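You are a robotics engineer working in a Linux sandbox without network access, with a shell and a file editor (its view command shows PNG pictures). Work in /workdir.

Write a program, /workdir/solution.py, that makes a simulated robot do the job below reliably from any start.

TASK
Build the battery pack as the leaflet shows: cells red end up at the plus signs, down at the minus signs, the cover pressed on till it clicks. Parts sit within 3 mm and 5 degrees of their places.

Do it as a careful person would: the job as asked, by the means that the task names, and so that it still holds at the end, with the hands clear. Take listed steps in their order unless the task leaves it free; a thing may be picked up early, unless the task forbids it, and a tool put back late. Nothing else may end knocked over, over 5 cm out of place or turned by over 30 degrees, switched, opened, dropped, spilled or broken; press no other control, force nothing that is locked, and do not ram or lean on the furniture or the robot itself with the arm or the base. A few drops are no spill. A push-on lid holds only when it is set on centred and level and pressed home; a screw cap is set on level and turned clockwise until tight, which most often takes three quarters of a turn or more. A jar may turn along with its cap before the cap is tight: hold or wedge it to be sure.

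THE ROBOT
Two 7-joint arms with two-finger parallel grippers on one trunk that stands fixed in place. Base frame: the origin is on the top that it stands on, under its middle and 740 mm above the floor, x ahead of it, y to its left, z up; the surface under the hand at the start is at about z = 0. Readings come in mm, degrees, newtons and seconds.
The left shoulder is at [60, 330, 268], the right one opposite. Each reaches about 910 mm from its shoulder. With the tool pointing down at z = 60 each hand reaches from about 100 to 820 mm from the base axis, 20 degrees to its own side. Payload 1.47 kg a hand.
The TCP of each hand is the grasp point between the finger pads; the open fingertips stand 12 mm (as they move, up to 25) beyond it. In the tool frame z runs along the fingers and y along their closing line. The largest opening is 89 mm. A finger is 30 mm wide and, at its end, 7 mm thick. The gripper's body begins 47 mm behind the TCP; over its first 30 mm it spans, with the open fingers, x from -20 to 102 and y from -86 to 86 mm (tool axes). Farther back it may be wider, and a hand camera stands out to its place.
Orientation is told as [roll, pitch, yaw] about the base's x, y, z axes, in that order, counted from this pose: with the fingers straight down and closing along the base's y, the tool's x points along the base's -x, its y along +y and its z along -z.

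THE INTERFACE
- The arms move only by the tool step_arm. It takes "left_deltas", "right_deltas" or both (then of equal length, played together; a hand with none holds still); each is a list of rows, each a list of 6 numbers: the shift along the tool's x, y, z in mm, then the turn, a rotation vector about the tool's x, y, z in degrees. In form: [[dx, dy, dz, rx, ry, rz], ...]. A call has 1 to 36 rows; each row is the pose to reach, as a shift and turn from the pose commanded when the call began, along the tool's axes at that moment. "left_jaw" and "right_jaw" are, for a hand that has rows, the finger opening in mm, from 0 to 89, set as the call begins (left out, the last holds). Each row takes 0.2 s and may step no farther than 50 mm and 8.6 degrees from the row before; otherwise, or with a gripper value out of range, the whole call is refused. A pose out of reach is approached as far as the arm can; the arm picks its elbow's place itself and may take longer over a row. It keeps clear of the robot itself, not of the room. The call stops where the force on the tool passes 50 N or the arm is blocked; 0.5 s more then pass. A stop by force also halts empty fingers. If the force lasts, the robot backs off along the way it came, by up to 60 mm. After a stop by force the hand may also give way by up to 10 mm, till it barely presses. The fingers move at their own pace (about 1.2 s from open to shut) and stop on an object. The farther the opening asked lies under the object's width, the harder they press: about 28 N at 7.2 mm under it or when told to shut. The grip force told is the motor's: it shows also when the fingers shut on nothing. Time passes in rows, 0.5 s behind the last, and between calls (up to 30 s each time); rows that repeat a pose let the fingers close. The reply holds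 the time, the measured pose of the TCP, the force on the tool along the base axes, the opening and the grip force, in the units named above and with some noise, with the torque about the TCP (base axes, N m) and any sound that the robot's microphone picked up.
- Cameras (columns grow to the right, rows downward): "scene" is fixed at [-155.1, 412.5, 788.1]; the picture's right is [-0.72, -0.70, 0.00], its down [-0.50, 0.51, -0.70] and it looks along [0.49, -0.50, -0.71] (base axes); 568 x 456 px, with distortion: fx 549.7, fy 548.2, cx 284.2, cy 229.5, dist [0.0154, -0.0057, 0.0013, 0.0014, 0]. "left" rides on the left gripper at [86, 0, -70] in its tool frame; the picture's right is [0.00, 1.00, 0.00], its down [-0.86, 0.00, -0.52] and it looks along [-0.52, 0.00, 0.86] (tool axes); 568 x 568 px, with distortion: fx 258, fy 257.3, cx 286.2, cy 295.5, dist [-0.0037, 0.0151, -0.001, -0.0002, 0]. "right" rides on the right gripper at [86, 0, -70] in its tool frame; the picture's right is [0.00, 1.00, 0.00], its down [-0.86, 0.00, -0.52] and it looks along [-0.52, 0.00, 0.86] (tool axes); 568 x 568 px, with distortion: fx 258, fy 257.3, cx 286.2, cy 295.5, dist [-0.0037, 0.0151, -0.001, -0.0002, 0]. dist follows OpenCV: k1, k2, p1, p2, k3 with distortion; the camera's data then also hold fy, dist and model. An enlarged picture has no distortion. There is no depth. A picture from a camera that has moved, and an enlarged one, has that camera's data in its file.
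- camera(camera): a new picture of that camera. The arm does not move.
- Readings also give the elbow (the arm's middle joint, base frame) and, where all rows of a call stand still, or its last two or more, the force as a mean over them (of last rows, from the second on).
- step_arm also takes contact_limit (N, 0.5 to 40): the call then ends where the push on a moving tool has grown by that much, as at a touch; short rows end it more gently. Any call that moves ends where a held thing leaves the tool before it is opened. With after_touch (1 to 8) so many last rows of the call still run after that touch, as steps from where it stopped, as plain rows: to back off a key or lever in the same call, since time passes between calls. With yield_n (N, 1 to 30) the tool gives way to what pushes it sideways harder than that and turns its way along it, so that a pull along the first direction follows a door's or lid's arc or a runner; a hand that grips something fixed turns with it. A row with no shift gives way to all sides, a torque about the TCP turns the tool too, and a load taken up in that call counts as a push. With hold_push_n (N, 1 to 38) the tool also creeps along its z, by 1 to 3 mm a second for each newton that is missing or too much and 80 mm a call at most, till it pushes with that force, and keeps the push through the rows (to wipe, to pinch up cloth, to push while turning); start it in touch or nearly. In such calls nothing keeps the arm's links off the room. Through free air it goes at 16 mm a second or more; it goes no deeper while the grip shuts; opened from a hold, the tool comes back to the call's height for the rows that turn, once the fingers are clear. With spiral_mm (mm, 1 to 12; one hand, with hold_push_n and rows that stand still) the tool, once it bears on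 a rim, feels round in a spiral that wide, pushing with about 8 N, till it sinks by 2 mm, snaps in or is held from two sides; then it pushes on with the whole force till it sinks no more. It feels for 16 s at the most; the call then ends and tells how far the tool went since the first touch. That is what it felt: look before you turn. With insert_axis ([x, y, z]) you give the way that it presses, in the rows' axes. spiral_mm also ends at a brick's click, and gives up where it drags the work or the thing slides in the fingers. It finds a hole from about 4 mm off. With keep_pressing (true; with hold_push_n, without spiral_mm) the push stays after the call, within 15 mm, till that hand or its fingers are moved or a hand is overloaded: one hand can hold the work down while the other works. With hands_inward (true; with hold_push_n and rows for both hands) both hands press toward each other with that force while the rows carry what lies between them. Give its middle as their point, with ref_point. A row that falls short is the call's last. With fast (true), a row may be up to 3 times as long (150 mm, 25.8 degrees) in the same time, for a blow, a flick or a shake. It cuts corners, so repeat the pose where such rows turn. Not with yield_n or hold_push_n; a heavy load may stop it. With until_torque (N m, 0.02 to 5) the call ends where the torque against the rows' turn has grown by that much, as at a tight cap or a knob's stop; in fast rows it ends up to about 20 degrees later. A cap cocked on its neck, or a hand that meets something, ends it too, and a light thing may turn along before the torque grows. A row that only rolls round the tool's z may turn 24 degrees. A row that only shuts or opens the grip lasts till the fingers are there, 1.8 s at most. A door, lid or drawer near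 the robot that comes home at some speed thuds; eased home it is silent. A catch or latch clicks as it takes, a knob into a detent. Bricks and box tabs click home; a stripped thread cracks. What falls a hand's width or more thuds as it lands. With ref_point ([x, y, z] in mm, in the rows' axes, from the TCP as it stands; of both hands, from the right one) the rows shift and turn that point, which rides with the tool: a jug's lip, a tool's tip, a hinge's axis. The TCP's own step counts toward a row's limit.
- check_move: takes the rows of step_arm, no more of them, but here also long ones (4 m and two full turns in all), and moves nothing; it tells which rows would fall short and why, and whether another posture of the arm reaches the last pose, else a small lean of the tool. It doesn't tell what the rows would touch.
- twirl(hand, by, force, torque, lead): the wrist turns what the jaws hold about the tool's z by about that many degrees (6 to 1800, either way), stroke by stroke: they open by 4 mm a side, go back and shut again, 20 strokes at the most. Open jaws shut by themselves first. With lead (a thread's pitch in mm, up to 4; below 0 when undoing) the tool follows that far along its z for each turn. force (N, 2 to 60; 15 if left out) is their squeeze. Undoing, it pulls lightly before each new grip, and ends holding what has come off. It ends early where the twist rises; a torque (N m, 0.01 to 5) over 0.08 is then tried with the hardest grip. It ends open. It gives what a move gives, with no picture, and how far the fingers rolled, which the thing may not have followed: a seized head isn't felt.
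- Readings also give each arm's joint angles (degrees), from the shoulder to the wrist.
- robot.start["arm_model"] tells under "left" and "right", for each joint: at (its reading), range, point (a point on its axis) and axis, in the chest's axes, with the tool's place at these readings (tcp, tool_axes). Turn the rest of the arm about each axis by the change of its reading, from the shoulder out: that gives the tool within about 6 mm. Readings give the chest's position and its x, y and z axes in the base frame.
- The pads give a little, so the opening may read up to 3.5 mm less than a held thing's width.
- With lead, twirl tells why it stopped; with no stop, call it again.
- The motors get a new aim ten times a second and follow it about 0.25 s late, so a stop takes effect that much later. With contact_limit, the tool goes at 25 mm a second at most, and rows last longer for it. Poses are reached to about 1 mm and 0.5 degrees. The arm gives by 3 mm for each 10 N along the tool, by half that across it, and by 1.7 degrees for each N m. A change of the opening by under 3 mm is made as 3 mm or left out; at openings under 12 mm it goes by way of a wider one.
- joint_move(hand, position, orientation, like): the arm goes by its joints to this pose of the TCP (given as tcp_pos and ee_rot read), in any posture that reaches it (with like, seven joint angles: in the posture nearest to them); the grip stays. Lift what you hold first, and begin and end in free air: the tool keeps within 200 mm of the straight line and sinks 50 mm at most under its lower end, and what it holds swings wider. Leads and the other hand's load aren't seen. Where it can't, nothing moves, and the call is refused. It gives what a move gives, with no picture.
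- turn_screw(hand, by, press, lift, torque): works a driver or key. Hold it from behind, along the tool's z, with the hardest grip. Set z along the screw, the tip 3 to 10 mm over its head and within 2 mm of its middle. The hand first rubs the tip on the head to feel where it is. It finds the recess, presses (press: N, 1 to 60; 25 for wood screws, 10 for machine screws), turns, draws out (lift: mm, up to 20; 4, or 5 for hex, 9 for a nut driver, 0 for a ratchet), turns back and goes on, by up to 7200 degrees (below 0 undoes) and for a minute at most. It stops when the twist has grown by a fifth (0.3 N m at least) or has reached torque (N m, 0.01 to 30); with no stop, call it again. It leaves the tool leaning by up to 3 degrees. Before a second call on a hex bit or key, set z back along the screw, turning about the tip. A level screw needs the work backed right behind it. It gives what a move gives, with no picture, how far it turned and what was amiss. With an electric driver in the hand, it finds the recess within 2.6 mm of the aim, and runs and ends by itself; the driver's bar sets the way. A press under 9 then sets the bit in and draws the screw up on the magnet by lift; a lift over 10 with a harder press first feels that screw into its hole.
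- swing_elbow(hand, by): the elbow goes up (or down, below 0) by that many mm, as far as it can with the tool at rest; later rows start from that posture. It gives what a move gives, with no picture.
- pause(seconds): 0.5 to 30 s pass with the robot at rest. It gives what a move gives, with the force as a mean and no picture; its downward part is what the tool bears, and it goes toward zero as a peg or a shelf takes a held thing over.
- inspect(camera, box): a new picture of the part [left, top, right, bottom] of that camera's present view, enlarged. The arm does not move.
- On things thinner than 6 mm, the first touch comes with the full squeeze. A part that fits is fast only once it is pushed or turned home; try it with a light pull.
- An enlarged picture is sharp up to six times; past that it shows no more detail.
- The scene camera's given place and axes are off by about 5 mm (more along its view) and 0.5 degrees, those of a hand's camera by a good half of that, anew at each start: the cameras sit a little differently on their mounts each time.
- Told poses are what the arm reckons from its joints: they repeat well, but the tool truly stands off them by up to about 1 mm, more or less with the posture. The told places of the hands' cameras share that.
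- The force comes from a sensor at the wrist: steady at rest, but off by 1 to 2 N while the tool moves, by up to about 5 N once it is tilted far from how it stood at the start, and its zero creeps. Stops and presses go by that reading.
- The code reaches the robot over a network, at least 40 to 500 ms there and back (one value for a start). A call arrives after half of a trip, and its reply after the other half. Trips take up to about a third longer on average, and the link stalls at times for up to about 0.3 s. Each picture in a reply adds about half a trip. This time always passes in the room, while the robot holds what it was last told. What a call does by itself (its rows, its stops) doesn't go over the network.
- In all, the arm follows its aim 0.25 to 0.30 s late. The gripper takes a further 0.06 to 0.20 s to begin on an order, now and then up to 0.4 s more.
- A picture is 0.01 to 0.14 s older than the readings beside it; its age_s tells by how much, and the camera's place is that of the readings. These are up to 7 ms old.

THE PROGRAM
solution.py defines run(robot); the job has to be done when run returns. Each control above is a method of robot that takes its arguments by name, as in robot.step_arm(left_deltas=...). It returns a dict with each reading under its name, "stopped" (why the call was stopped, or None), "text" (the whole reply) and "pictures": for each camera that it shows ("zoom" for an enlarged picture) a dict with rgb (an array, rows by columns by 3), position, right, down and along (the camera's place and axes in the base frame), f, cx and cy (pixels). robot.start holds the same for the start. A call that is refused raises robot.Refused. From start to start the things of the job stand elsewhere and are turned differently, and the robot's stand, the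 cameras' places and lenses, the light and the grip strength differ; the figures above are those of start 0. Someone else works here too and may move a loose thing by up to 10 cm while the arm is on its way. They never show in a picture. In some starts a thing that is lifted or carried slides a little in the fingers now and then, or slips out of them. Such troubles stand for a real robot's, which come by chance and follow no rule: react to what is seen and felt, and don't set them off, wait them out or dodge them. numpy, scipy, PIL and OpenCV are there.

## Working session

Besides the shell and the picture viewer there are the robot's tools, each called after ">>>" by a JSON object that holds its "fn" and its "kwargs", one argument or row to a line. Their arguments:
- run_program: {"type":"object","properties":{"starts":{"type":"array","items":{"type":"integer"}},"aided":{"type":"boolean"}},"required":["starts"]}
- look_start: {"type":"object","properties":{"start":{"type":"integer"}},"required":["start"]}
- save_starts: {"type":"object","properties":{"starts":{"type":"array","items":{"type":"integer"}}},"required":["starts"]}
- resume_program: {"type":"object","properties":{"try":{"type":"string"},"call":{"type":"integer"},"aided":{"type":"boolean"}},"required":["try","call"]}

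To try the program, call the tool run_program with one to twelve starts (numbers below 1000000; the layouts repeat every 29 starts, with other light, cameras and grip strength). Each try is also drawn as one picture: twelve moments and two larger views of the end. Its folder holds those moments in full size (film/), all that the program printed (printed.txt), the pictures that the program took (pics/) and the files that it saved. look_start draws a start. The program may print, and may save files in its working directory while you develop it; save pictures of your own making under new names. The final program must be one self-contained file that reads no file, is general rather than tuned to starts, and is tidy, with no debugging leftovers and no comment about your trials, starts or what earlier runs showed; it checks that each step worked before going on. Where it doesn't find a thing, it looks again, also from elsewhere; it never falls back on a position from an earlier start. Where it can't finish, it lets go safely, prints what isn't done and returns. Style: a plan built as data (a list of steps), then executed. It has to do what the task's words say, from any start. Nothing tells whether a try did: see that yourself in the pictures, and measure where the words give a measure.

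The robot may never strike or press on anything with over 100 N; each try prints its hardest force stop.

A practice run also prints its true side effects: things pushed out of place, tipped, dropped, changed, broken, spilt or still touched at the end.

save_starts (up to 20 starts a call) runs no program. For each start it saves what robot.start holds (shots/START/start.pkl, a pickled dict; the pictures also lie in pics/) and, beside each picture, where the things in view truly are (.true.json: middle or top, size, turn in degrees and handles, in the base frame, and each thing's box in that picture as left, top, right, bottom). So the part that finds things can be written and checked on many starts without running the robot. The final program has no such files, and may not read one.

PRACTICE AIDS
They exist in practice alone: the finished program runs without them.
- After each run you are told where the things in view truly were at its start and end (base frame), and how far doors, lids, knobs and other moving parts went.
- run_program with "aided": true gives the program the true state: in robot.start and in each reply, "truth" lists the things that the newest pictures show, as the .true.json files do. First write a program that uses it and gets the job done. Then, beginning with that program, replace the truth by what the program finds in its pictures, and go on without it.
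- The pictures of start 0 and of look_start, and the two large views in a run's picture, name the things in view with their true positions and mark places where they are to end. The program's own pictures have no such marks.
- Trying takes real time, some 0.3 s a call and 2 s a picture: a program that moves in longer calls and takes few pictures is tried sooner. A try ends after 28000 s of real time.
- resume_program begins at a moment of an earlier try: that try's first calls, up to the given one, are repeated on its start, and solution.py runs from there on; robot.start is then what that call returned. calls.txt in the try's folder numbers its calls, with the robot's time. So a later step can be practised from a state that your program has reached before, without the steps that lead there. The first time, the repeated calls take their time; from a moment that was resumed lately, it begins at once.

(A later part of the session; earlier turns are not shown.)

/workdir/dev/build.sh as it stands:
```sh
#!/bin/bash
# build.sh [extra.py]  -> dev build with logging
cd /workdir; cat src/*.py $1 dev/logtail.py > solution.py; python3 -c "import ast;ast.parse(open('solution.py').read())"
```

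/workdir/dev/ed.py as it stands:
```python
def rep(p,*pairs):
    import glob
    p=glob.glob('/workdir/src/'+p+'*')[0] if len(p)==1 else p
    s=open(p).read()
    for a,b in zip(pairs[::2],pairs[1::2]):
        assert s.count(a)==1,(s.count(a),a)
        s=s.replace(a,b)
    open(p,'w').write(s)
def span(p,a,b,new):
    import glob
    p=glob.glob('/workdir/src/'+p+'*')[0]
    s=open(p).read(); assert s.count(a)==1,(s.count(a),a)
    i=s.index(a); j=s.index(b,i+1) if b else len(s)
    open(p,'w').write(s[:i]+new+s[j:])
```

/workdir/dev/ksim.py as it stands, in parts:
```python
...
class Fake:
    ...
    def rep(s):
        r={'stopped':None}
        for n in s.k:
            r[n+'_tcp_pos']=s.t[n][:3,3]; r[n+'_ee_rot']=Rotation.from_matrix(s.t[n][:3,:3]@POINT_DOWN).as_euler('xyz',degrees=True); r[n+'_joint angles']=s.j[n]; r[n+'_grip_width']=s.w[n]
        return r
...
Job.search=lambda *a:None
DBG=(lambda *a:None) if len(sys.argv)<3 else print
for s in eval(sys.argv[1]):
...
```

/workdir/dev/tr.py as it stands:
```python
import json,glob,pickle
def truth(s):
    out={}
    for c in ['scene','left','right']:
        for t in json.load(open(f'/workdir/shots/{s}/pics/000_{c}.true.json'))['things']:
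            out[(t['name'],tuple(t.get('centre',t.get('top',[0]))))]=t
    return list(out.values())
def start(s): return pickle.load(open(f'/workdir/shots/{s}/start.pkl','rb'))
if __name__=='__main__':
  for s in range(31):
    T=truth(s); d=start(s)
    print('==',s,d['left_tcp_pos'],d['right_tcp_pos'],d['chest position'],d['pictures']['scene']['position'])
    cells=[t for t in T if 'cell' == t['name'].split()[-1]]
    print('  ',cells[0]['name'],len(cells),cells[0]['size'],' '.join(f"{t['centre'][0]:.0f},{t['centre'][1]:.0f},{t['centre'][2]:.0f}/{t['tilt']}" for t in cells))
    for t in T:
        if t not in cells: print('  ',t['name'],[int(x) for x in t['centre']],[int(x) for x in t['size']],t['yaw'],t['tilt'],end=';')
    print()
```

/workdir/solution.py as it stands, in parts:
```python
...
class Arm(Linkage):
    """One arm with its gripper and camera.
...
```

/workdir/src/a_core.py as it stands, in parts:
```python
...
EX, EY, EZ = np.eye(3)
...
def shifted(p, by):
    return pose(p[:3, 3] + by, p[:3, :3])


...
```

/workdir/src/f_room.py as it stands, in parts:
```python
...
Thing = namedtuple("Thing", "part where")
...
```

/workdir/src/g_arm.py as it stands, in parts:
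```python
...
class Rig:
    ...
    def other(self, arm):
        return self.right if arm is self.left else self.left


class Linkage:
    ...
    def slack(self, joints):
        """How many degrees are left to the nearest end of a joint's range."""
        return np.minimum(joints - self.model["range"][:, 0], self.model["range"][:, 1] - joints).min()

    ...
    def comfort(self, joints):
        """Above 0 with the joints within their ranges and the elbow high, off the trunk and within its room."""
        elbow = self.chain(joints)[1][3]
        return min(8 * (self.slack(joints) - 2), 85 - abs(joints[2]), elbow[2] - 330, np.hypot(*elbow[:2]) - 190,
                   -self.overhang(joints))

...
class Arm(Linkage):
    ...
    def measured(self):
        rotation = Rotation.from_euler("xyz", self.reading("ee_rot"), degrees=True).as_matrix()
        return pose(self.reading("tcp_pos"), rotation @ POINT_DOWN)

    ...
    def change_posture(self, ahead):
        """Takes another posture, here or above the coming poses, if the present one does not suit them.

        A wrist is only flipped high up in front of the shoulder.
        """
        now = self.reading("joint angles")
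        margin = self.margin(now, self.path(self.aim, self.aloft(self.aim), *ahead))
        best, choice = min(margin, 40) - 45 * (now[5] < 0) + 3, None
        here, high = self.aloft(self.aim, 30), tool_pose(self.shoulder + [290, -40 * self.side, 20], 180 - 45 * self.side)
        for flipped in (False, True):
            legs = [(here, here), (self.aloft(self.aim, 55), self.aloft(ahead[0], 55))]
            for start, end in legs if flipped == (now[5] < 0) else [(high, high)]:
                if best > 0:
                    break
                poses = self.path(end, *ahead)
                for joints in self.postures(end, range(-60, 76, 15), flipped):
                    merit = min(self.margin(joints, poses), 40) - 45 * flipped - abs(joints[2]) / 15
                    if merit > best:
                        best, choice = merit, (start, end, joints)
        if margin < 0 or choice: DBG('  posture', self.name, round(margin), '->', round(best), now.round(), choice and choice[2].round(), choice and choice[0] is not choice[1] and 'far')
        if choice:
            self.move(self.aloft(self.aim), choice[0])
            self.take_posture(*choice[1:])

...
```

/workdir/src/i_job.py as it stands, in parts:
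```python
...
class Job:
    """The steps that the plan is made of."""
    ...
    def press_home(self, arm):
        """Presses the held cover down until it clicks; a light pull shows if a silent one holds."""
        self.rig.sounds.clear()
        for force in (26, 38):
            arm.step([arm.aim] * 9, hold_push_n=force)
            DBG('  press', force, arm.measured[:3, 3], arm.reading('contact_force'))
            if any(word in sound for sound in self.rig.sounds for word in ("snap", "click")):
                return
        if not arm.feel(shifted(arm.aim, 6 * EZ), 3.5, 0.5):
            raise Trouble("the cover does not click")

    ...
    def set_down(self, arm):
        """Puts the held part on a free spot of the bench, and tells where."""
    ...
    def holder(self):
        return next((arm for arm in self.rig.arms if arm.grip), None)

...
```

```bash
cd /workdir/dev && sed -i 's/^DBG=(lambda/import lib; lib.DBG=(lambda/' ksim.py && cat /tmp/k1 /tmp/k2 | grep -v '^  ' | cut -c1-130 | sed -n '7,26p'
```

```text
6 wall 288 j4 [178, 177] 6s l-cell8 l far r-cove8
7 wall 93 j4 [175, 171] 8s l flip l flip
8 wall 185 j4 [177, 177] 6s r-cove8
9 wall 196 j4 [172, 179] 17s -cell r-cove15
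10 wall 343 j4 [172, 177] 10s l far l-cell8 r-cove8
11 wall 216 j4 [179, 178] 5s l-cell15 r-cove15
12 wall 350 j4 [177, 177] 7s r-cove15
13 wall 188 j4 [179, 178] 7s l far l-cell8 r-cove8
14 wall 73 j4 [177, 170] 8s l-cell8 l-cell23 l-cell8 r far
15 wall 179 j4 [177, 178] 8s l far l far r-cove8
16 wall 113 j4 [178, 174] 13s l flip l flip l flip l flip
17 wall 343 j4 [170, 177] 5s r-cove8
18 wall 352 j4 [169, 176] 6s l-cell5 r-cove8
19 wall 254 j4 [175, 165] 6s l-cell8
20 wall 255 j4 [177, 177] 8s l far l far l-cell15 l far l far l far r-cove15
21 wall 267 j4 [179, 177] 7s r-cove8
22 wall 331 j4 [169, 175] 7s l-cell7
23 wall 290 j4 [174, 177] 6s r-cove8
24 wall 124 j4 [178, 169] 6s l-cell15
25 wall 225 j4 [171, 177] 7s l far r-cove15 r far
```

```bash
cd /workdir/dev && python3 - <<'E'
from ed import *
rep('g','8 * (self.slack(joints) - 2), 85','8 * (self.slack(joints) - 3), 85',
'min(margin, 40) - 45 * (now[5] < 0) + 3, None','min(margin, 40) - 45 * (now[5] < 0) + 2, None',
'''                if best > 0:
                    break
''','''                if best > (16 if start is here else 0):
                    break
''')
E
(python3 ksim.py 'range(0,15)' > /tmp/k1 2>&1 & python3 ksim.py 'range(15,29)' > /tmp/k2 2>&1; wait); cat /tmp/k1 /tmp/k2 | cut -c1-110; python3 ksim.py '[14]' v | tail -5 | cut -c1-170
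```

```text
0 wall 183 j4 [175, 174] 7s r-cove23
1 wall 210 j4 [176, 175] 6s l-cell8 r-cove15
2 wall 371 j4 [170, 175] 8s r-cove23
3 wall 102 j4 [178, 176] 8s l far l-cell8 r-cove15
4 wall 108 j4 [177, 172] 8s l-cell15 l-cell15 l-cell8
5 wall 133 j4 [177, 177] 7s l-cell15
6 wall 106 j4 [177, 173] 6s l-cell8 l far r-cove8
7 wall 93 j4 [175, 172] 7s l flip l flip
8 wall 120 j4 [176, 175] 5s r-cove8
9 wall 196 j4 [173, 176] 16s -cell r-cove23
10 wall 259 j4 [172, 175] 7s l far l-cell8 r-cove8
11 wall 223 j4 [178, 171] 7s l far l-cell15 r-cove23
12 wall 177 j4 [177, 173] 6s r-cove15
13 wall 113 j4 [177, 176] 6s l far l-cell8 r-cove15
14 wall 73 j4 [176, 170] 9s l-cell8 l-cell23 l-cell8 l-cell15 r far
15 wall 107 j4 [177, 176] 9s l far l far r-cove8
16 wall 113 j4 [176, 174] 15s l flip l flip l flip l flip l-cell8
17 wall 260 j4 [170, 174] 8s r-cove8
18 wall 352 j4 [169, 176] 6s l-cell5 r-cove8
19 wall 254 j4 [175, 165] 7s l-cell8
20 wall 215 j4 [177, 176] 8s l far l far l-cell15 l far l far l far r-cove15
21 wall 176 j4 [178, 176] 6s l far r-cove7
22 wall 331 j4 [169, 175] 6s l-cell7
23 wall 204 j4 [174, 175] 6s r-cove8
24 wall 124 j4 [177, 169] 8s l-cell15 l-cell8
25 wall 225 j4 [171, 174] 8s r-cove23 r far
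26 wall 343 j4 [169, 174] 6s r-cove8
27 wall 113 j4 [178, 177] 7s l-cell8
28 wall 345 j4 [175, 176] 8s l-cell15 l far r-cove8
  pick 0 right [ 193. -136.   26.] tool [ 193. -136.   42.] 269.0 0.0 0.0 0.0 open 74.0
  posture right -12 -> 7 [  3.   4.  59. 122.  -4.  56.  19.] [  1. -69.  45. 160.  42.  84. -74.] far
  posture right -52 -> 7 [  1. -58.  69. 170.  63.  62. -77.] [ 24. -54.  30. 164.  26.  69. -56.] False
  insert [0. 0.] [0. 0. 0.] rel 0 [0. 0. 0.]
14 wall 73 j4 [176, 170] 9s l-cell8 l-cell23 l-cell8 l-cell15 r far
```

```bash
cd /workdir/dev && python3 - <<'E'
from ed import *
rep('i','hold_push_n=force)','hold_push_n=force, insert_axis=(-arm.aim[2, :3]).tolist())')
E
cat > inj.py <<'E'


# dev only: opens the fingers on the way to practise recovery
_ODDS = {"cell": 0.2, "circuit board": 0.75, "spacer": 0.8, "contact plate": 0.8, "cover": 0.8}
TRIES = 4
_step, _build = Arm.step, Job.build_in
_state = {"left": None}
def _inj_step(arm, poses, jaw=None, **o):
    if arm.grip and not o and jaw is None and _state["left"] is not None and not arm.rig.other(arm).grip:
        k = _state["left"]
        if k >= len(poses):
            _state["left"] -= len(poses)
        else:
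            _state["left"] = None
            if k: _step(arm, poses[:k])
            grip, arm.grip = arm.grip, None
            DBG('DROP', grip.part.name, arm.measured[:3, 3])
            _step(arm, poses[k:k + 3], arm.opening + 5)
            arm.grip = grip
            _step(arm, [arm.aim], 0)
    return _step(arm, poses, jaw, **o)
Arm.step = _inj_step
def _inj_build(job, part, seat):
    rng = _state.setdefault("rng", np.random.default_rng(int(abs(sum(job.rig.robot.start["left_tcp_pos"])) * 10)))
    _state["left"] = int(rng.integers(1, 14)) if rng.random() < _ODDS[part.name] else None
    try: _build(job, part, seat)
    except Trouble as t:
        DBG('GAVE UP', t)
        if job.holder(): job.set_down(job.holder())
        job.bench.built.append(Thing(part, shifted(seat, -500 * EZ)))
Job.build_in = _inj_build
E
./build.sh dev/inj.py
```

```text
(no output)
```

>>> {"fn": "run_program", "kwargs": {
  "starts": [29,30,31,37,38,39,40,41,42,43,49,54],
  "aided": true
}}

```text
start 29: the program ran to its end; ended at 671 s after 397 calls; force stops 0; side effects: none; picture: runs/016_start29/film.png
truly, at the start (base frame, mm): green cell middle [228.0, 193.0, 42.0], turned -143.0 degrees; green cell middle [272.0, 144.0, 44.0], turned -90.0 degrees; green cell middle [272.0, 94.0, 44.0], turned -90.0 degrees; green cell middle [321.0, 219.0, 44.0], turned -90.0 degrees; green cell middle [321.0, 169.0, 44.0], turned -90.0 degrees; green cell middle [322.0, 119.0, 44.0], turned -90.0 degrees; green cell middle [322.0, 69.0, 44.0], turned -90.0 degrees; green cell middle [371.0, 194.0, 44.0], turned -90.0 degrees; green cell middle [372.0, 144.0, 44.0], turned -90.0 degrees; green cell middle [372.0, 94.0, 44.0], turned -90.0 degrees; blue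 circuit board middle [445.0, 145.0, 37.0], turned -90.0 degrees; white cell spacer middle [327.0, -467.0, 22.0], turned -91.0 degrees; yellow contact plate middle [405.0, -469.0, 19.0], turned -91.0 degrees; red pack cover middle [232.0, -411.0, 26.0], turned -120.0 degrees; cell housing middle [349.0, -150.0, 53.0], turned -90.0 degrees; battery leaflet middle [604.0, -138.0, 133.0], turned -88.0 degrees
truly, at the end (base frame, mm): green cell middle [352.0, -192.0, 51.0], turned -148.0 degrees; green cell middle [332.0, -171.0, 51.0], turned 146.0 degrees; green cell middle [331.0, -108.0, 51.0], turned -89.0 degrees; green cell middle [352.0, -171.0, 51.0], turned -90.0 degrees; green cell middle [331.0, -150.0, 51.0], turned -90.0 degrees; green cell middle [352.0, -129.0, 51.0], turned -89.0 degrees; green cell middle [352.0, -150.0, 51.0], turned -90.0 degrees; green cell middle [331.0, -192.0, 51.0], turned 140.0 degrees; green cell middle [331.0, -129.0, 51.0], turned -89.0 degrees; green cell middle [352.0, -108.0, 51.0], turned -90.0 degrees; blue circuit board middle [367.0, -150.0, 55.0], turned -90.0 degrees; red pack cover middle [345.0, -150.0, 79.0], turned -90.0 degrees; cell board middle [352.0, 144.0, 15.0], turned -90.0 degrees; pack parts board middle [311.0, -467.0, 9.0], turned -91.0 degrees; orange t-shirt middle [455.0, -664.0, 35.0], its own corners (two of the hem, then the upper outer ends) [[460.0, -583.0, 2.0], [478.0, -659.0, 1.0], [357.0, -680.0, 1.0], [528.0, -603.0, 3.0]], the middle of its top edge [403.0, -755.0, 2.0], 17% lying open; cell housing middle [349.0, -150.0, 53.0], turned -90.0 degrees
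[396 667s] Done: cover pressed on.

start 30: the program ran to its end; ended at 858 s after 415 calls; force stops 0; side effects: none; picture: runs/016_start30/film.png
truly, at the start (base frame, mm): green cell middle [261.0, 292.0, 44.0], turned -90.0 degrees; green cell middle [260.0, 242.0, 44.0], turned -90.0 degrees; green cell middle [260.0, 192.0, 44.0], turned -90.0 degrees; green cell middle [311.0, 317.0, 44.0], turned -90.0 degrees; green cell middle [310.0, 267.0, 44.0], turned -90.0 degrees; green cell middle [310.0, 217.0, 44.0], turned -90.0 degrees; green cell middle [310.0, 167.0, 44.0], turned -90.0 degrees; green cell middle [361.0, 291.0, 44.0], turned -90.0 degrees; green cell middle [360.0, 241.0, 44.0], turned -90.0 degrees; green cell middle [436.0, 173.0, 42.0], turned -38.0 degrees; blue circuit board middle [433.0, 241.0, 37.0], turned -90.0 degrees; white cell spacer middle [319.0, -341.0, 22.0], turned -96.0 degrees; yellow contact plate middle [397.0, -349.0, 19.0], turned -96.0 degrees; red pack cover middle [250.0, -277.0, 26.0], turned 76.0 degrees; cell housing middle [349.0, -50.0, 53.0], turned -90.0 degrees; battery leaflet middle [571.0, -99.0, 133.0], turned -85.0 degrees
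truly, at the end (base frame, mm): green cell middle [352.0, -92.0, 51.0], turned -105.0 degrees; green cell middle [352.0, -71.0, 51.0], turned -90.0 degrees; green cell middle [331.0, -8.0, 51.0], turned -91.0 degrees; green cell middle [331.0, -29.0, 51.0], turned -92.0 degrees; green cell middle [352.0, -50.0, 51.0], turned -90.0 degrees; green cell middle [331.0, -92.0, 51.0], turned -166.0 degrees; green cell middle [351.0, -8.0, 51.0], turned -91.0 degrees; green cell middle [331.0, -50.0, 51.0], turned -91.0 degrees; green cell middle [352.0, -29.0, 51.0], turned -102.0 degrees; green cell middle [331.0, -71.0, 51.0], turned 123.0 degrees; blue circuit board middle [367.0, -50.0, 55.0], turned -90.0 degrees; red pack cover middle [345.0, -50.0, 79.0], turned 90.0 degrees; cell board middle [340.0, 241.0, 15.0], turned -90.0 degrees; pack parts board middle [303.0, -340.0, 9.0], turned -96.0 degrees; orange t-shirt middle [455.0, -564.0, 35.0], its own corners (two of the hem, then the upper outer ends) [[460.0, -483.0, 2.0], [478.0, -559.0, 1.0], [357.0, -580.0, 1.0], [528.0, -503.0, 3.0]], the middle of its top edge [403.0, -655.0, 2.0], 17% lying open; cell housing middle [349.0, -50.0, 53.0], turned -90.0 degrees
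[414 854s] Done: cover pressed on.

start 31: the program ran to its end; ended at 798 s after 424 calls; force stops 0; side effects: none; picture: runs/016_start31/film.png
truly, at the start (base frame, mm): green cell middle [219.0, 141.0, 44.0], turned -86.0 degrees; green cell middle [222.0, 91.0, 44.0], turned -86.0 degrees; green cell middle [225.0, 41.0, 44.0], turned -86.0 degrees; green cell middle [267.0, 169.0, 44.0], turned -86.0 degrees; green cell middle [270.0, 119.0, 44.0], turned -86.0 degrees; green cell middle [273.0, 70.0, 44.0], turned -86.0 degrees; green cell middle [276.0, 20.0, 44.0], turned -86.0 degrees; green cell middle [319.0, 148.0, 44.0], turned -86.0 degrees; green cell middle [322.0, 98.0, 44.0], turned -86.0 degrees; green cell middle [394.0, 20.0, 42.0], turned 75.0 degrees; blue circuit board middle [395.0, 102.0, 37.0], turned -86.0 degrees; white cell spacer middle [296.0, -480.0, 22.0], turned -88.0 degrees; yellow contact plate middle [374.0, -477.0, 19.0], turned -88.0 degrees; red pack cover middle [168.0, -465.0, 26.0], turned 68.0 degrees; battery leaflet middle [554.0, -218.0, 133.0], turned -91.0 degrees; cell housing middle [299.0, -200.0, 53.0], turned -90.0 degrees
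truly, at the end (base frame, mm): green cell middle [302.0, -157.0, 51.0], turned -84.0 degrees; green cell middle [281.0, -221.0, 51.0], turned -83.0 degrees; green cell middle [281.0, -199.0, 51.0], turned -81.0 degrees; green cell middle [302.0, -220.0, 51.0], turned -82.0 degrees; green cell middle [281.0, -158.0, 51.0], turned -83.0 degrees; green cell middle [281.0, -179.0, 51.0], turned -82.0 degrees; green cell middle [302.0, -242.0, 51.0], turned -83.0 degrees; green cell middle [302.0, -200.0, 51.0], turned -86.0 degrees; green cell middle [301.0, -178.0, 51.0], turned -79.0 degrees; green cell middle [281.0, -241.0, 51.0], turned 81.0 degrees; blue circuit board middle [317.0, -199.0, 55.0], turned -90.0 degrees; white cell spacer middle [291.0, -200.0, 67.0], turned -89.0 degrees; yellow contact plate middle [292.0, -199.0, 85.0], turned -90.0 degrees; red pack cover middle [287.0, -294.0, 56.0], turned 81.0 degrees; cell board middle [302.0, 96.0, 15.0], turned -86.0 degrees; pack parts board middle [280.0, -480.0, 9.0], turned -88.0 degrees
[423 794s] Done: cover pressed on.

start 37: the program ran to its end; ended at 652 s after 386 calls; force stops 0; side effects: none; picture: runs/016_start37/film.png
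truly, at the start (base frame, mm): green cell middle [270.0, 290.0, 44.0], turned -92.0 degrees; green cell middle [268.0, 240.0, 44.0], turned -92.0 degrees; green cell middle [265.0, 190.0, 44.0], turned -92.0 degrees; green cell middle [321.0, 312.0, 44.0], turned -92.0 degrees; green cell middle [318.0, 263.0, 44.0], turned -92.0 degrees; green cell middle [316.0, 213.0, 44.0], turned -92.0 degrees; green cell middle [314.0, 163.0, 44.0], turned -92.0 degrees; green cell middle [369.0, 285.0, 44.0], turned -92.0 degrees; green cell middle [367.0, 236.0, 44.0], turned -92.0 degrees; green cell middle [452.0, 158.0, 42.0], turned 141.0 degrees; blue circuit board middle [440.0, 233.0, 37.0], turned -92.0 degrees; white cell spacer middle [369.0, -323.0, 22.0], turned -82.0 degrees; yellow contact plate middle [446.0, -312.0, 19.0], turned -82.0 degrees; red pack cover middle [282.0, -336.0, 26.0], turned -82.0 degrees; cell housing middle [349.0, -50.0, 53.0], turned -90.0 degrees; pack jig middle [345.0, -50.0, 16.0], turned -90.0 degrees
truly, at the end (base frame, mm): green cell middle [331.0, -91.0, 51.0], turned -96.0 degrees; green cell middle [351.0, -29.0, 51.0], turned -94.0 degrees; green cell middle [331.0, -49.0, 51.0], turned -99.0 degrees; green cell middle [331.0, -71.0, 51.0], turned 34.0 degrees; green cell middle [331.0, -7.0, 51.0], turned -93.0 degrees; green cell middle [351.0, -71.0, 51.0], turned -96.0 degrees; green cell middle [352.0, -50.0, 51.0], turned -93.0 degrees; green cell middle [352.0, -8.0, 51.0], turned -92.0 degrees; green cell middle [331.0, -29.0, 51.0], turned -94.0 degrees; green cell middle [352.0, -92.0, 51.0], turned 143.0 degrees; blue circuit board middle [366.0, -49.0, 55.0], turned -90.0 degrees; red pack cover middle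 [345.0, -49.0, 79.0], turned -90.0 degrees; cell board middle [348.0, 236.0, 15.0], turned -92.0 degrees; pack parts board middle [353.0, -325.0, 9.0], turned -82.0 degrees; orange t-shirt middle [455.0, -564.0, 35.0], its own corners (two of the hem, then the upper outer ends) [[460.0, -483.0, 2.0], [478.0, -559.0, 1.0], [357.0, -580.0, 1.0], [528.0, -503.0, 3.0]], the middle of its top edge [403.0, -655.0, 2.0], 17% lying open; cell housing middle [349.0, -49.0, 53.0], turned -90.0 degrees
[385 649s] Done: cover pressed on.

start 38: the program ran to its end; ended at 1489 s after 874 calls; force stops 0; side effects: bp cell5 on the floor; picture: runs/016_start38/film.png
truly, at the start (base frame, mm): green cell middle [181.0, 285.0, 33.0], turned 178.0 degrees; green cell middle [270.0, 235.0, 44.0], turned -90.0 degrees; green cell middle [270.0, 185.0, 44.0], turned -90.0 degrees; green cell middle [320.0, 310.0, 44.0], turned -90.0 degrees; green cell middle [320.0, 260.0, 44.0], turned -90.0 degrees; green cell middle [320.0, 210.0, 44.0], turned -90.0 degrees; green cell middle [320.0, 160.0, 44.0], turned -90.0 degrees; green cell middle [370.0, 285.0, 44.0], turned -90.0 degrees; green cell middle [370.0, 235.0, 44.0], turned -90.0 degrees; green cell middle [370.0, 185.0, 44.0], turned -90.0 degrees; blue circuit board middle [443.0, 235.0, 37.0], turned -90.0 degrees; white cell spacer middle [374.0, -336.0, 22.0], turned -88.0 degrees; yellow contact plate middle [451.0, -334.0, 19.0], turned -88.0 degrees; red pack cover middle [256.0, -311.0, 26.0], turned -94.0 degrees; cell housing middle [349.0, -50.0, 53.0], turned -90.0 degrees; pack jig middle [345.0, -50.0, 16.0], turned -90.0 degrees
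truly, at the end (base frame, mm): green cell middle [352.0, -91.0, 51.0], turned 102.0 degrees; green cell middle [331.0, -28.0, 51.0], turned -89.0 degrees; green cell middle [-139.0, -1.0, -731.0], turned -128.0 degrees; green cell middle [331.0, -91.0, 51.0], turned 179.0 degrees; green cell middle [352.0, -48.0, 51.0], turned -90.0 degrees; green cell middle [352.0, -70.0, 51.0], turned 77.0 degrees; green cell middle [352.0, -6.0, 51.0], turned -90.0 degrees; green cell middle [331.0, -6.0, 51.0], turned -90.0 degrees; green cell middle [352.0, -27.0, 51.0], turned -89.0 degrees; green cell middle [331.0, -48.0, 51.0], turned -78.0 degrees; blue circuit board middle [366.0, -48.0, 55.0], turned -90.0 degrees; red pack cover middle [345.0, -49.0, 79.0], turned -90.0 degrees; cell board middle [350.0, 235.0, 15.0], turned -90.0 degrees; pack parts board middle [358.0, -337.0, 9.0], turned -88.0 degrees; orange t-shirt middle [455.0, -564.0, 35.0], its own corners (two of the hem, then the upper outer ends) [[460.0, -483.0, 2.0], [478.0, -559.0, 1.0], [357.0, -580.0, 1.0], [528.0, -503.0, 3.0]], the middle of its top edge [402.0, -656.0, 2.0], 17% lying open; cell housing middle [349.0, -49.0, 53.0], turned -90.0 degrees
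[873 1486s] Done: cover pressed on.

start 39: the program ran to its end; ended at 676 s after 451 calls; force stops 0; side effects: none; picture: runs/016_start39/film.png
truly, at the start (base frame, mm): green cell middle [172.0, 180.0, 33.0], turned -46.0 degrees; green cell middle [256.0, 127.0, 44.0], turned -84.0 degrees; green cell middle [262.0, 77.0, 44.0], turned -84.0 degrees; green cell middle [298.0, 206.0, 44.0], turned -84.0 degrees; green cell middle [304.0, 157.0, 44.0], turned -84.0 degrees; green cell middle [309.0, 107.0, 44.0], turned -84.0 degrees; green cell middle [314.0, 57.0, 44.0], turned -84.0 degrees; green cell middle [351.0, 187.0, 44.0], turned -84.0 degrees; green cell middle [356.0, 137.0, 44.0], turned -84.0 degrees; green cell middle [361.0, 87.0, 44.0], turned -84.0 degrees; blue circuit board middle [429.0, 145.0, 37.0], turned -84.0 degrees; white cell spacer middle [332.0, -439.0, 22.0], turned -95.0 degrees; yellow contact plate middle [409.0, -445.0, 19.0], turned -95.0 degrees; red pack cover middle [244.0, -432.0, 26.0], turned -95.0 degrees; cell housing middle [349.0, -150.0, 53.0], turned -90.0 degrees; battery leaflet middle [609.0, -199.0, 133.0], turned -90.0 degrees
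truly, at the end (base frame, mm): green cell middle [331.0, -129.0, 51.0], turned -78.0 degrees; green cell middle [351.0, -192.0, 51.0], turned -83.0 degrees; green cell middle [352.0, -129.0, 51.0], turned -77.0 degrees; green cell middle [330.0, -107.0, 51.0], turned -76.0 degrees; green cell middle [331.0, -170.0, 51.0], turned -77.0 degrees; green cell middle [351.0, -150.0, 51.0], turned -84.0 degrees; green cell middle [351.0, -107.0, 51.0], turned -79.0 degrees; green cell middle [351.0, -171.0, 51.0], turned -77.0 degrees; green cell middle [331.0, -150.0, 51.0], turned -78.0 degrees; blue circuit board middle [366.0, -150.0, 55.0], turned 90.0 degrees; white cell spacer middle [341.0, -149.0, 67.0], turned -90.0 degrees; yellow contact plate middle [341.0, -149.0, 85.0], turned -90.0 degrees; red pack cover middle [205.0, -2.0, 21.0], turned -45.0 degrees; cell board middle [336.0, 135.0, 15.0], turned -84.0 degrees; pack parts board middle [316.0, -437.0, 9.0], turned -95.0 degrees; orange t-shirt middle [455.0, -664.0, 35.0], its own corners (two of the hem, then the upper outer ends) [[460.0, -583.0, 2.0], [478.0, -659.0, 1.0], [357.0, -680.0, 1.0], [528.0, -603.0, 3.0]], the middle of its top edge [403.0, -755.0, 2.0], 17% lying open
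[448 671s]   posture left -41 -> 25 [ 40. -23.  31. 160.  12.  27.  16.] [ 10. -47.  60. 155.  49.

start 40: the program ran to its end; ended at 530 s after 314 calls; force stops 0; side effects: none; picture: runs/016_start40/film.png
truly, at the start (base frame, mm): green cell middle [182.0, 279.0, 33.0], turned -116.0 degrees; green cell middle [277.0, 242.0, 44.0], turned -92.0 degrees; green cell middle [220.0, 199.0, 33.0], turned 25.0 degrees; green cell middle [330.0, 315.0, 44.0], turned -92.0 degrees; green cell middle [328.0, 265.0, 44.0], turned -92.0 degrees; green cell middle [327.0, 215.0, 44.0], turned -92.0 degrees; green cell middle [311.0, 125.0, 33.0], turned 20.0 degrees; green cell middle [379.0, 289.0, 44.0], turned -92.0 degrees; green cell middle [377.0, 239.0, 44.0], turned -92.0 degrees; green cell middle [376.0, 189.0, 44.0], turned -92.0 degrees; blue circuit board middle [450.0, 237.0, 37.0], turned -92.0 degrees; white cell spacer middle [325.0, -360.0, 22.0], turned -89.0 degrees; yellow contact plate middle [403.0, -358.0, 19.0], turned -89.0 degrees; red pack cover middle [214.0, -293.0, 26.0], turned -4.0 degrees; battery leaflet middle [577.0, -168.0, 133.0], turned -86.0 degrees; cell board middle [357.0, 239.0, 15.0], turned -92.0 degrees
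truly, at the end (base frame, mm): green cell middle [331.0, -91.0, 51.0], turned -165.0 degrees; green cell middle [352.0, -28.0, 51.0], turned -93.0 degrees; green cell middle [330.0, -49.0, 51.0], turned 24.0 degrees; green cell middle [352.0, -70.0, 51.0], turned -96.0 degrees; green cell middle [351.0, -7.0, 51.0], turned -92.0 degrees; green cell middle [330.0, -71.0, 51.0], turned -95.0 degrees; green cell middle [334.0, 102.0, 9.0], turned -46.0 degrees; green cell middle [330.0, -7.0, 51.0], turned -98.0 degrees; green cell middle [331.0, -28.0, 51.0], turned -95.0 degrees; green cell middle [351.0, -91.0, 51.0], turned -93.0 degrees; blue circuit board middle [366.0, -49.0, 55.0], turned -90.0 degrees; red pack cover middle [345.0, -49.0, 79.0], turned 90.0 degrees; cell board middle [357.0, 239.0, 15.0], turned -92.0 degrees; pack parts board middle [309.0, -360.0, 9.0], turned -89.0 degrees; orange t-shirt middle [455.0, -564.0, 35.0], its own corners (two of the hem, then the upper outer ends) [[460.0, -483.0, 2.0], [478.0, -559.0, 1.0], [357.0, -580.0, 1.0], [528.0, -503.0, 3.0]], the middle of its top edge [402.0, -656.0, 2.0], 17% lying open; battery leaflet middle [577.0, -168.0, 133.0], turned -86.0 degrees
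[313 527s] Done: cover pressed on.

start 41: the program ran to its end; ended at 601 s after 348 calls; force stops 0; side effects: none; picture: runs/016_start41/film.png
truly, at the start (base frame, mm): green cell middle [196.0, 177.0, 33.0], turned -80.0 degrees; green cell middle [270.0, 135.0, 44.0], turned -90.0 degrees; green cell middle [228.0, 80.0, 42.0], turned 50.0 degrees; green cell middle [320.0, 210.0, 44.0], turned -90.0 degrees; green cell middle [320.0, 160.0, 44.0], turned -90.0 degrees; green cell middle [320.0, 110.0, 44.0], turned -90.0 degrees; green cell middle [320.0, 60.0, 44.0], turned -90.0 degrees; green cell middle [370.0, 185.0, 44.0], turned -90.0 degrees; green cell middle [370.0, 135.0, 44.0], turned -90.0 degrees; green cell middle [370.0, 85.0, 44.0], turned -90.0 degrees; blue circuit board middle [443.0, 135.0, 37.0], turned -90.0 degrees; white cell spacer middle [355.0, -421.0, 22.0], turned -90.0 degrees; yellow contact plate middle [433.0, -421.0, 19.0], turned -90.0 degrees; red pack cover middle [258.0, -374.0, 26.0], turned -116.0 degrees; battery leaflet middle [596.0, -131.0, 133.0], turned -89.0 degrees; cell housing middle [349.0, -150.0, 53.0], turned -90.0 degrees
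truly, at the end (base frame, mm): green cell middle [352.0, -191.0, 51.0], turned -80.0 degrees; green cell middle [331.0, -170.0, 51.0], turned -89.0 degrees; green cell middle [331.0, -191.0, 51.0], turned 51.0 degrees; green cell middle [352.0, -171.0, 51.0], turned -90.0 degrees; green cell middle [331.0, -149.0, 51.0], turned -90.0 degrees; green cell middle [352.0, -128.0, 51.0], turned -90.0 degrees; green cell middle [331.0, -107.0, 51.0], turned -105.0 degrees; green cell middle [352.0, -107.0, 51.0], turned -90.0 degrees; green cell middle [331.0, -129.0, 51.0], turned -91.0 degrees; green cell middle [352.0, -150.0, 51.0], turned -90.0 degrees; blue circuit board middle [366.0, -149.0, 55.0], turned -90.0 degrees; white cell spacer middle [341.0, -149.0, 67.0], turned -89.0 degrees; yellow contact plate middle [345.0, -150.0, 89.0], turned -94.0 degrees; red pack cover middle [205.0, -1.0, 17.0], turned -45.0 degrees; cell board middle [350.0, 135.0, 15.0], turned -90.0 degrees; pack parts board middle [339.0, -421.0, 9.0], turned -90.0 degrees
[344 595s]   posture left -55 -> 25 [ 50. -12.  16. 148.   5.  44.  18.] [  4. -30.  60. 144.  31.

start 42: the program ran to its end; ended at 992 s after 574 calls; force stops 0; side effects: none; picture: runs/016_start42/film.png
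truly, at the start (base frame, mm): green cell middle [237.0, 290.0, 42.0], turned -103.0 degrees; green cell middle [267.0, 236.0, 44.0], turned -91.0 degrees; green cell middle [232.0, 177.0, 42.0], turned -94.0 degrees; green cell middle [318.0, 310.0, 44.0], turned -91.0 degrees; green cell middle [318.0, 260.0, 44.0], turned -91.0 degrees; green cell middle [317.0, 210.0, 44.0], turned -91.0 degrees; green cell middle [316.0, 160.0, 44.0], turned -91.0 degrees; green cell middle [406.0, 263.0, 42.0], turned 158.0 degrees; green cell middle [367.0, 234.0, 44.0], turned -91.0 degrees; green cell middle [367.0, 184.0, 44.0], turned -91.0 degrees; blue circuit board middle [440.0, 233.0, 37.0], turned -91.0 degrees; white cell spacer middle [364.0, -331.0, 22.0], turned -87.0 degrees; yellow contact plate middle [442.0, -326.0, 19.0], turned -87.0 degrees; red pack cover middle [276.0, -335.0, 26.0], turned -87.0 degrees; cell housing middle [349.0, -50.0, 53.0], turned -90.0 degrees; pack jig middle [345.0, -50.0, 16.0], turned -90.0 degrees
truly, at the end (base frame, mm): green cell middle [331.0, -92.0, 51.0], turned -107.0 degrees; green cell middle [352.0, -71.0, 51.0], turned -89.0 degrees; green cell middle [330.0, -49.0, 51.0], turned -97.0 degrees; green cell middle [352.0, -29.0, 51.0], turned -90.0 degrees; green cell middle [331.0, -8.0, 51.0], turned -91.0 degrees; green cell middle [331.0, -71.0, 51.0], turned 171.0 degrees; green cell middle [351.0, -50.0, 51.0], turned -90.0 degrees; green cell middle [352.0, -92.0, 51.0], turned 161.0 degrees; green cell middle [331.0, -29.0, 51.0], turned -90.0 degrees; green cell middle [351.0, -7.0, 51.0], turned -91.0 degrees; blue circuit board middle [366.0, -49.0, 55.0], turned -90.0 degrees; white cell spacer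 middle [344.0, -92.0, 86.0], turned -87.0 degrees; yellow contact plate middle [204.0, 0.0, 2.0], turned -45.0 degrees; red pack cover middle [212.0, 28.0, 20.0], turned -136.0 degrees; cell board middle [347.0, 234.0, 15.0], turned -91.0 degrees; pack parts board middle [348.0, -331.0, 9.0], turned -87.0 degrees
[573 988s] Done: cover pressed on.

start 43: the program ran to its end; ended at 1185 s after 736 calls; force stops 0; side effects: bp cover is still touched; picture: runs/016_start43/film.png
truly, at the start (base frame, mm): green cell middle [220.0, 435.0, 44.0], turned -90.0 degrees; green cell middle [220.0, 385.0, 44.0], turned -90.0 degrees; green cell middle [154.0, 341.0, 33.0], turned -67.0 degrees; green cell middle [270.0, 460.0, 44.0], turned -90.0 degrees; green cell middle [270.0, 410.0, 44.0], turned -90.0 degrees; green cell middle [270.0, 360.0, 44.0], turned -90.0 degrees; green cell middle [298.0, 240.0, 16.0], turned -176.0 degrees; green cell middle [320.0, 435.0, 44.0], turned -90.0 degrees; green cell middle [320.0, 385.0, 44.0], turned -90.0 degrees; green cell middle [320.0, 335.0, 44.0], turned -90.0 degrees; blue circuit board middle [393.0, 385.0, 37.0], turned -90.0 degrees; white cell spacer middle [282.0, -183.0, 22.0], turned -94.0 degrees; yellow contact plate middle [360.0, -188.0, 19.0], turned -94.0 degrees; red pack cover middle [193.0, -136.0, 26.0], turned -91.0 degrees; orange t-shirt middle [405.0, -414.0, 35.0], its own corners (two of the hem, then the upper outer ends) [[410.0, -333.0, 2.0], [428.0, -409.0, 1.0], [307.0, -430.0, 1.0], [478.0, -353.0, 3.0]], the middle of its top edge [352.0, -506.0, 2.0], 17% lying open; pack parts board middle [267.0, -182.0, 9.0], turned -94.0 degrees
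truly, at the end (base frame, mm): green cell middle [301.0, 100.0, 51.0], turned -76.0 degrees; green cell middle [301.0, 80.0, 51.0], turned -81.0 degrees; green cell middle [280.0, 80.0, 51.0], turned 144.0 degrees; green cell middle [280.0, 59.0, 51.0], turned -167.0 degrees; green cell middle [301.0, 59.0, 51.0], turned 146.0 degrees; green cell middle [280.0, 121.0, 51.0], turned -90.0 degrees; green cell middle [280.0, 101.0, 51.0], turned -7.0 degrees; green cell middle [301.0, 143.0, 51.0], turned -90.0 degrees; green cell middle [301.0, 121.0, 51.0], turned -103.0 degrees; green cell middle [280.0, 143.0, 51.0], turned -90.0 degrees; blue circuit board middle [434.0, 292.0, 9.0], turned -90.0 degrees; white cell spacer middle [290.0, 11.0, 45.0], turned -104.0 degrees; yellow contact plate middle [297.0, -25.0, 38.0], turned -94.0 degrees; red pack cover middle [191.0, -137.0, 46.0], turned -91.0 degrees; pack parts board middle [266.0, -182.0, 9.0], turned -94.0 degrees; cell housing middle [299.0, 101.0, 53.0], turned -90.0 degrees
[736 1185s] The right hand is not clear: the right elbow has no room for that move.

start 49: the program ran to its end; ended at 625 s after 348 calls; force stops 0; side effects: none; picture: runs/016_start49/film.png
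truly, at the start (base frame, mm): green cell middle [141.0, 225.0, 33.0], turned 41.0 degrees; green cell middle [220.0, 185.0, 44.0], turned -90.0 degrees; green cell middle [147.0, 126.0, 33.0], turned -22.0 degrees; green cell middle [270.0, 260.0, 44.0], turned -90.0 degrees; green cell middle [270.0, 210.0, 44.0], turned -90.0 degrees; green cell middle [270.0, 160.0, 44.0], turned -90.0 degrees; green cell middle [270.0, 110.0, 44.0], turned -90.0 degrees; green cell middle [359.0, 229.0, 42.0], turned -36.0 degrees; green cell middle [320.0, 185.0, 44.0], turned -90.0 degrees; green cell middle [320.0, 135.0, 44.0], turned -90.0 degrees; blue circuit board middle [393.0, 185.0, 37.0], turned -90.0 degrees; white cell spacer middle [319.0, -377.0, 22.0], turned -91.0 degrees; yellow contact plate middle [397.0, -378.0, 19.0], turned -91.0 degrees; red pack cover middle [233.0, -420.0, 26.0], turned 82.0 degrees; cell housing middle [299.0, -100.0, 53.0], turned -90.0 degrees; battery leaflet middle [556.0, -92.0, 133.0], turned -91.0 degrees
truly, at the end (base frame, mm): green cell middle [301.0, -121.0, 51.0], turned -93.0 degrees; green cell middle [301.0, -78.0, 51.0], turned -89.0 degrees; green cell middle [301.0, -100.0, 51.0], turned -90.0 degrees; green cell middle [280.0, -121.0, 51.0], turned -90.0 degrees; green cell middle [280.0, -58.0, 51.0], turned -90.0 degrees; green cell middle [281.0, -100.0, 51.0], turned -24.0 degrees; green cell middle [280.0, -79.0, 51.0], turned -90.0 degrees; green cell middle [301.0, -58.0, 51.0], turned -90.0 degrees; blue circuit board middle [316.0, -100.0, 55.0], turned 90.0 degrees; red pack cover middle [295.0, -99.0, 79.0], turned 90.0 degrees; cell board middle [300.0, 185.0, 15.0], turned -90.0 degrees;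 pack parts board middle [303.0, -377.0, 9.0], turned -91.0 degrees; orange t-shirt middle [405.0, -614.0, 35.0], its own corners (two of the hem, then the upper outer ends) [[410.0, -533.0, 2.0], [428.0, -609.0, 1.0], [307.0, -630.0, 1.0], [478.0, -553.0, 3.0]], the middle of its top edge [353.0, -706.0, 2.0], 17% lying open; cell housing middle [299.0, -99.0, 53.0], turned -90.0 degrees; pack jig middle [295.0, -100.0, 16.0], turned -90.0 degrees; battery leaflet middle [556.0, -92.0, 133.0], turned -91.0 degrees
[347 622s] Done: cover pressed on.

start 54: the program ran to its end; ended at 1047 s after 571 calls; force stops 0; side effects: none; picture: runs/016_start54/film.png
truly, at the start (base frame, mm): green cell middle [199.0, 145.0, 44.0], turned -90.0 degrees; green cell middle [199.0, 95.0, 44.0], turned -90.0 degrees; green cell middle [199.0, 45.0, 44.0], turned -90.0 degrees; green cell middle [249.0, 170.0, 44.0], turned -90.0 degrees; green cell middle [249.0, 120.0, 44.0], turned -90.0 degrees; green cell middle [249.0, 70.0, 44.0], turned -90.0 degrees; green cell middle [249.0, 20.0, 44.0], turned -90.0 degrees; green cell middle [330.0, 126.0, 42.0], turned 173.0 degrees; green cell middle [299.0, 95.0, 44.0], turned -90.0 degrees; green cell middle [349.0, 30.0, 42.0], turned 20.0 degrees; blue circuit board middle [372.0, 95.0, 37.0], turned -90.0 degrees; white cell spacer middle [274.0, -473.0, 22.0], turned -88.0 degrees; yellow contact plate middle [352.0, -471.0, 19.0], turned -88.0 degrees; red pack cover middle [159.0, -470.0, 26.0], turned -9.0 degrees; battery leaflet middle [526.0, -269.0, 133.0], turned -95.0 degrees; cell housing middle [299.0, -200.0, 53.0], turned -90.0 degrees
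truly, at the end (base frame, mm): green cell middle [301.0, -158.0, 51.0], turned -90.0 degrees; green cell middle [281.0, -179.0, 51.0], turned -90.0 degrees; green cell middle [280.0, -200.0, 51.0], turned -90.0 degrees; green cell middle [301.0, -179.0, 51.0], turned -101.0 degrees; green cell middle [281.0, -158.0, 51.0], turned -90.0 degrees; green cell middle [301.0, -222.0, 51.0], turned -90.0 degrees; green cell middle [301.0, -201.0, 51.0], turned -90.0 degrees; green cell middle [281.0, -242.0, 51.0], turned 168.0 degrees; green cell middle [280.0, -221.0, 51.0], turned -91.0 degrees; green cell middle [302.0, -242.0, 51.0], turned 18.0 degrees; blue circuit board middle [316.0, -200.0, 55.0], turned 90.0 degrees; white cell spacer middle [311.0, -278.0, 61.0], turned 172.0 degrees; yellow contact plate middle [321.0, -63.0, 11.0], turned -33.0 degrees; red pack cover middle [160.0, 4.0, 29.0], turned 137.0 degrees; cell board middle [279.0, 95.0, 15.0], turned -90.0 degrees; orange t-shirt middle [405.0, -714.0, 35.0], its own corners (two of the hem, then the upper outer ends) [[410.0, -633.0, 2.0], [428.0, -709.0, 1.0], [307.0, -730.0, 1.0], [478.0, -653.0, 3.0]], the middle of its top edge [353.0, -806.0, 2.0], 17% lying open
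[567 1041s]   posture left -14 -> 25 [ 40. -30.  42. 161.  21.  31.  19.] [ 19. -52.  60. 156.  48.
```

```bash
cd /workdir/dev && cat > drops.sh <<'E'
#!/bin/bash
for d in /workdir/runs/$1; do echo -n "== ${d##*/}: "; grep 'DROP\|Trying\|GAVE\|Traceback\|Error\|drag \|tamp\|swept\|swing\|REFUSED\|blocked\|Stopped\|force on' $d/log.txt | grep -v 'not between' | sed -E 's/^\[([0-9]+) [0-9]+s\] +/\1 /; s/Trying again: //; s/the //g; s/\[.*//; s/is not seen in its place/unseen/; s/ is to be seen//; s/is not in its place after.*//; s/circuit |contact //' | cut -c1-60 | tr '\n' '|'; echo; done
E
chmod +x drops.sh; ./drops.sh '016*'
```

```text
== 016_start29: 42 DROP cell |174 DROP cell |233 DROP board |274 DROP spacer |304 DROP plate |370 DROP cover |
== 016_start30: 83 DROP cell |113 fingers met something on their way to cell.|197 fingers met something on their way to cell.|207 fingers met something on their way to cell.|216 drag left |220 cell first had to be drawn into open.|260 DROP board |316 DROP spacer |352 DROP plate |388 DROP cover |
== 016_start31: 169 DROP board |215 DROP spacer |272 spacer does not go in.|277 swept 0.75 |292 fingers did not close squarely on spacer.|353 DROP plate |385 DROP cover |399 left arm fell short of its aim.|411 left arm fell short of its aim.|423 left arm fell short of its aim.|423 GAVE UP cover |
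== 016_start37: 148 DROP cell |182 fingers met something on their way to cell.|233 DROP board |287 DROP spacer |317 DROP plate |353 DROP cover |
== 016_start38: 81 DROP cell |294 DROP cell |337 cell is no longer where it was seen.|605 no loose cell.|653 no loose cell.|703 no loose cell.|749 no loose cell.|749 GAVE UP cell |757 DROP board |809 DROP spacer |
== 016_start39: 186 DROP board |203 fingers met something on their way to board.|252 DROP spacer |282 DROP plate |312 DROP cover |358 cover does not go in.|390 cover does not go in.|440 cover does not go in.|440 GAVE UP cover |
== 016_start40: 59 DROP cell |75 cell is no longer where it was seen.|88 cell is no longer where it was seen.|110 cell is no longer where it was seen.|110 GAVE UP cell |242 DROP spacer |287 DROP cover |
== 016_start41: 51 cell does not sit still in fingers.|175 DROP board |223 DROP spacer |272 DROP cover |274 REFUSED step_arm row 1 steps farther than a row can; not|274 step_arm was refused: row 1 steps farther than a row can|286 swept 0.48 |286 housing is not seen where it stood.|303 cover is no longer where it was seen.|338 swept 0.49 |338 housing is not seen where it stood.|338 GAVE UP cover |
== 016_start42: 130 DROP cell |210 DROP board |222 fingers met something on their way to board.|272 DROP spacer |333 no loose spacer.|391 no loose spacer.|453 no loose spacer.|453 GAVE UP spacer |459 DROP plate |477 swept 0.17 |477 housing is not seen where it stood.|481 swept 0.29 |481 housing is not seen where it stood.|505 swept 0.35 |505 housing is not seen where it stood.|505 GAVE UP plate |518 cover is no longer where it was seen.|531 DROP cover |563 swept 0.29 |563 housing is not seen where it stood.|567 swept 0.28 |567 housing is not seen where it stood.|567 GAVE UP cover |
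== 016_start43: 59 DROP cell |190 DROP cell |287 DROP board |302 fingers met something on their way to board.|314 fingers met something on their way to board.|328 GAVE UP board |342 DROP spacer |405 no loose spacer.|464 no loose spacer.|523 no loose spacer.|523 GAVE UP spacer |530 DROP plate |584 no loose plate.|640 no loose plate.|694 no loose plate.|694 GAVE UP plate |696 cover is no longer where it was seen.|716 swing right |717 ! None stopped (right hand): arm was blocked (forearm on|717 swing right |718 swing right |719 swing right |720 right elbow has no room for that move.|720 swing right |721 swing right |722 swing right |723 swing right |724 right elbow has no room for that move.|724 swing right |725 swing right |726 swing right |727 swing right |728 right elbow has no room for that move.|728 GAVE UP cover |728 swing right |729 swing right |730 swing right |731 swing right |732 Stopped: right elbow has no room for that move. Not done|732 swing right |733 swing right |734 swing right |735 swing right |
== 016_start49: 72 DROP cell |197 DROP board |239 DROP spacer |279 DROP plate |311 DROP cover |
== 016_start54: 175 DROP board |221 DROP spacer |285 no loose spacer.|344 no loose spacer.|403 no loose spacer.|403 GAVE UP spacer |410 DROP plate |429 swept 0.04 |429 housing is not seen where it stood.|433 swept 0.04 |433 housing is not seen where it stood.|457 swept 0.54 |465 GAVE UP plate |475 REFUSED joint_move it found no way there; nothing moved|475 DROP cover |496 swept 0.39 |496 housing is not seen where it stood.|500 swept 0.37 |500 housing is not seen where it stood.|561 cover does not go in.|561 GAVE UP cover |
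```

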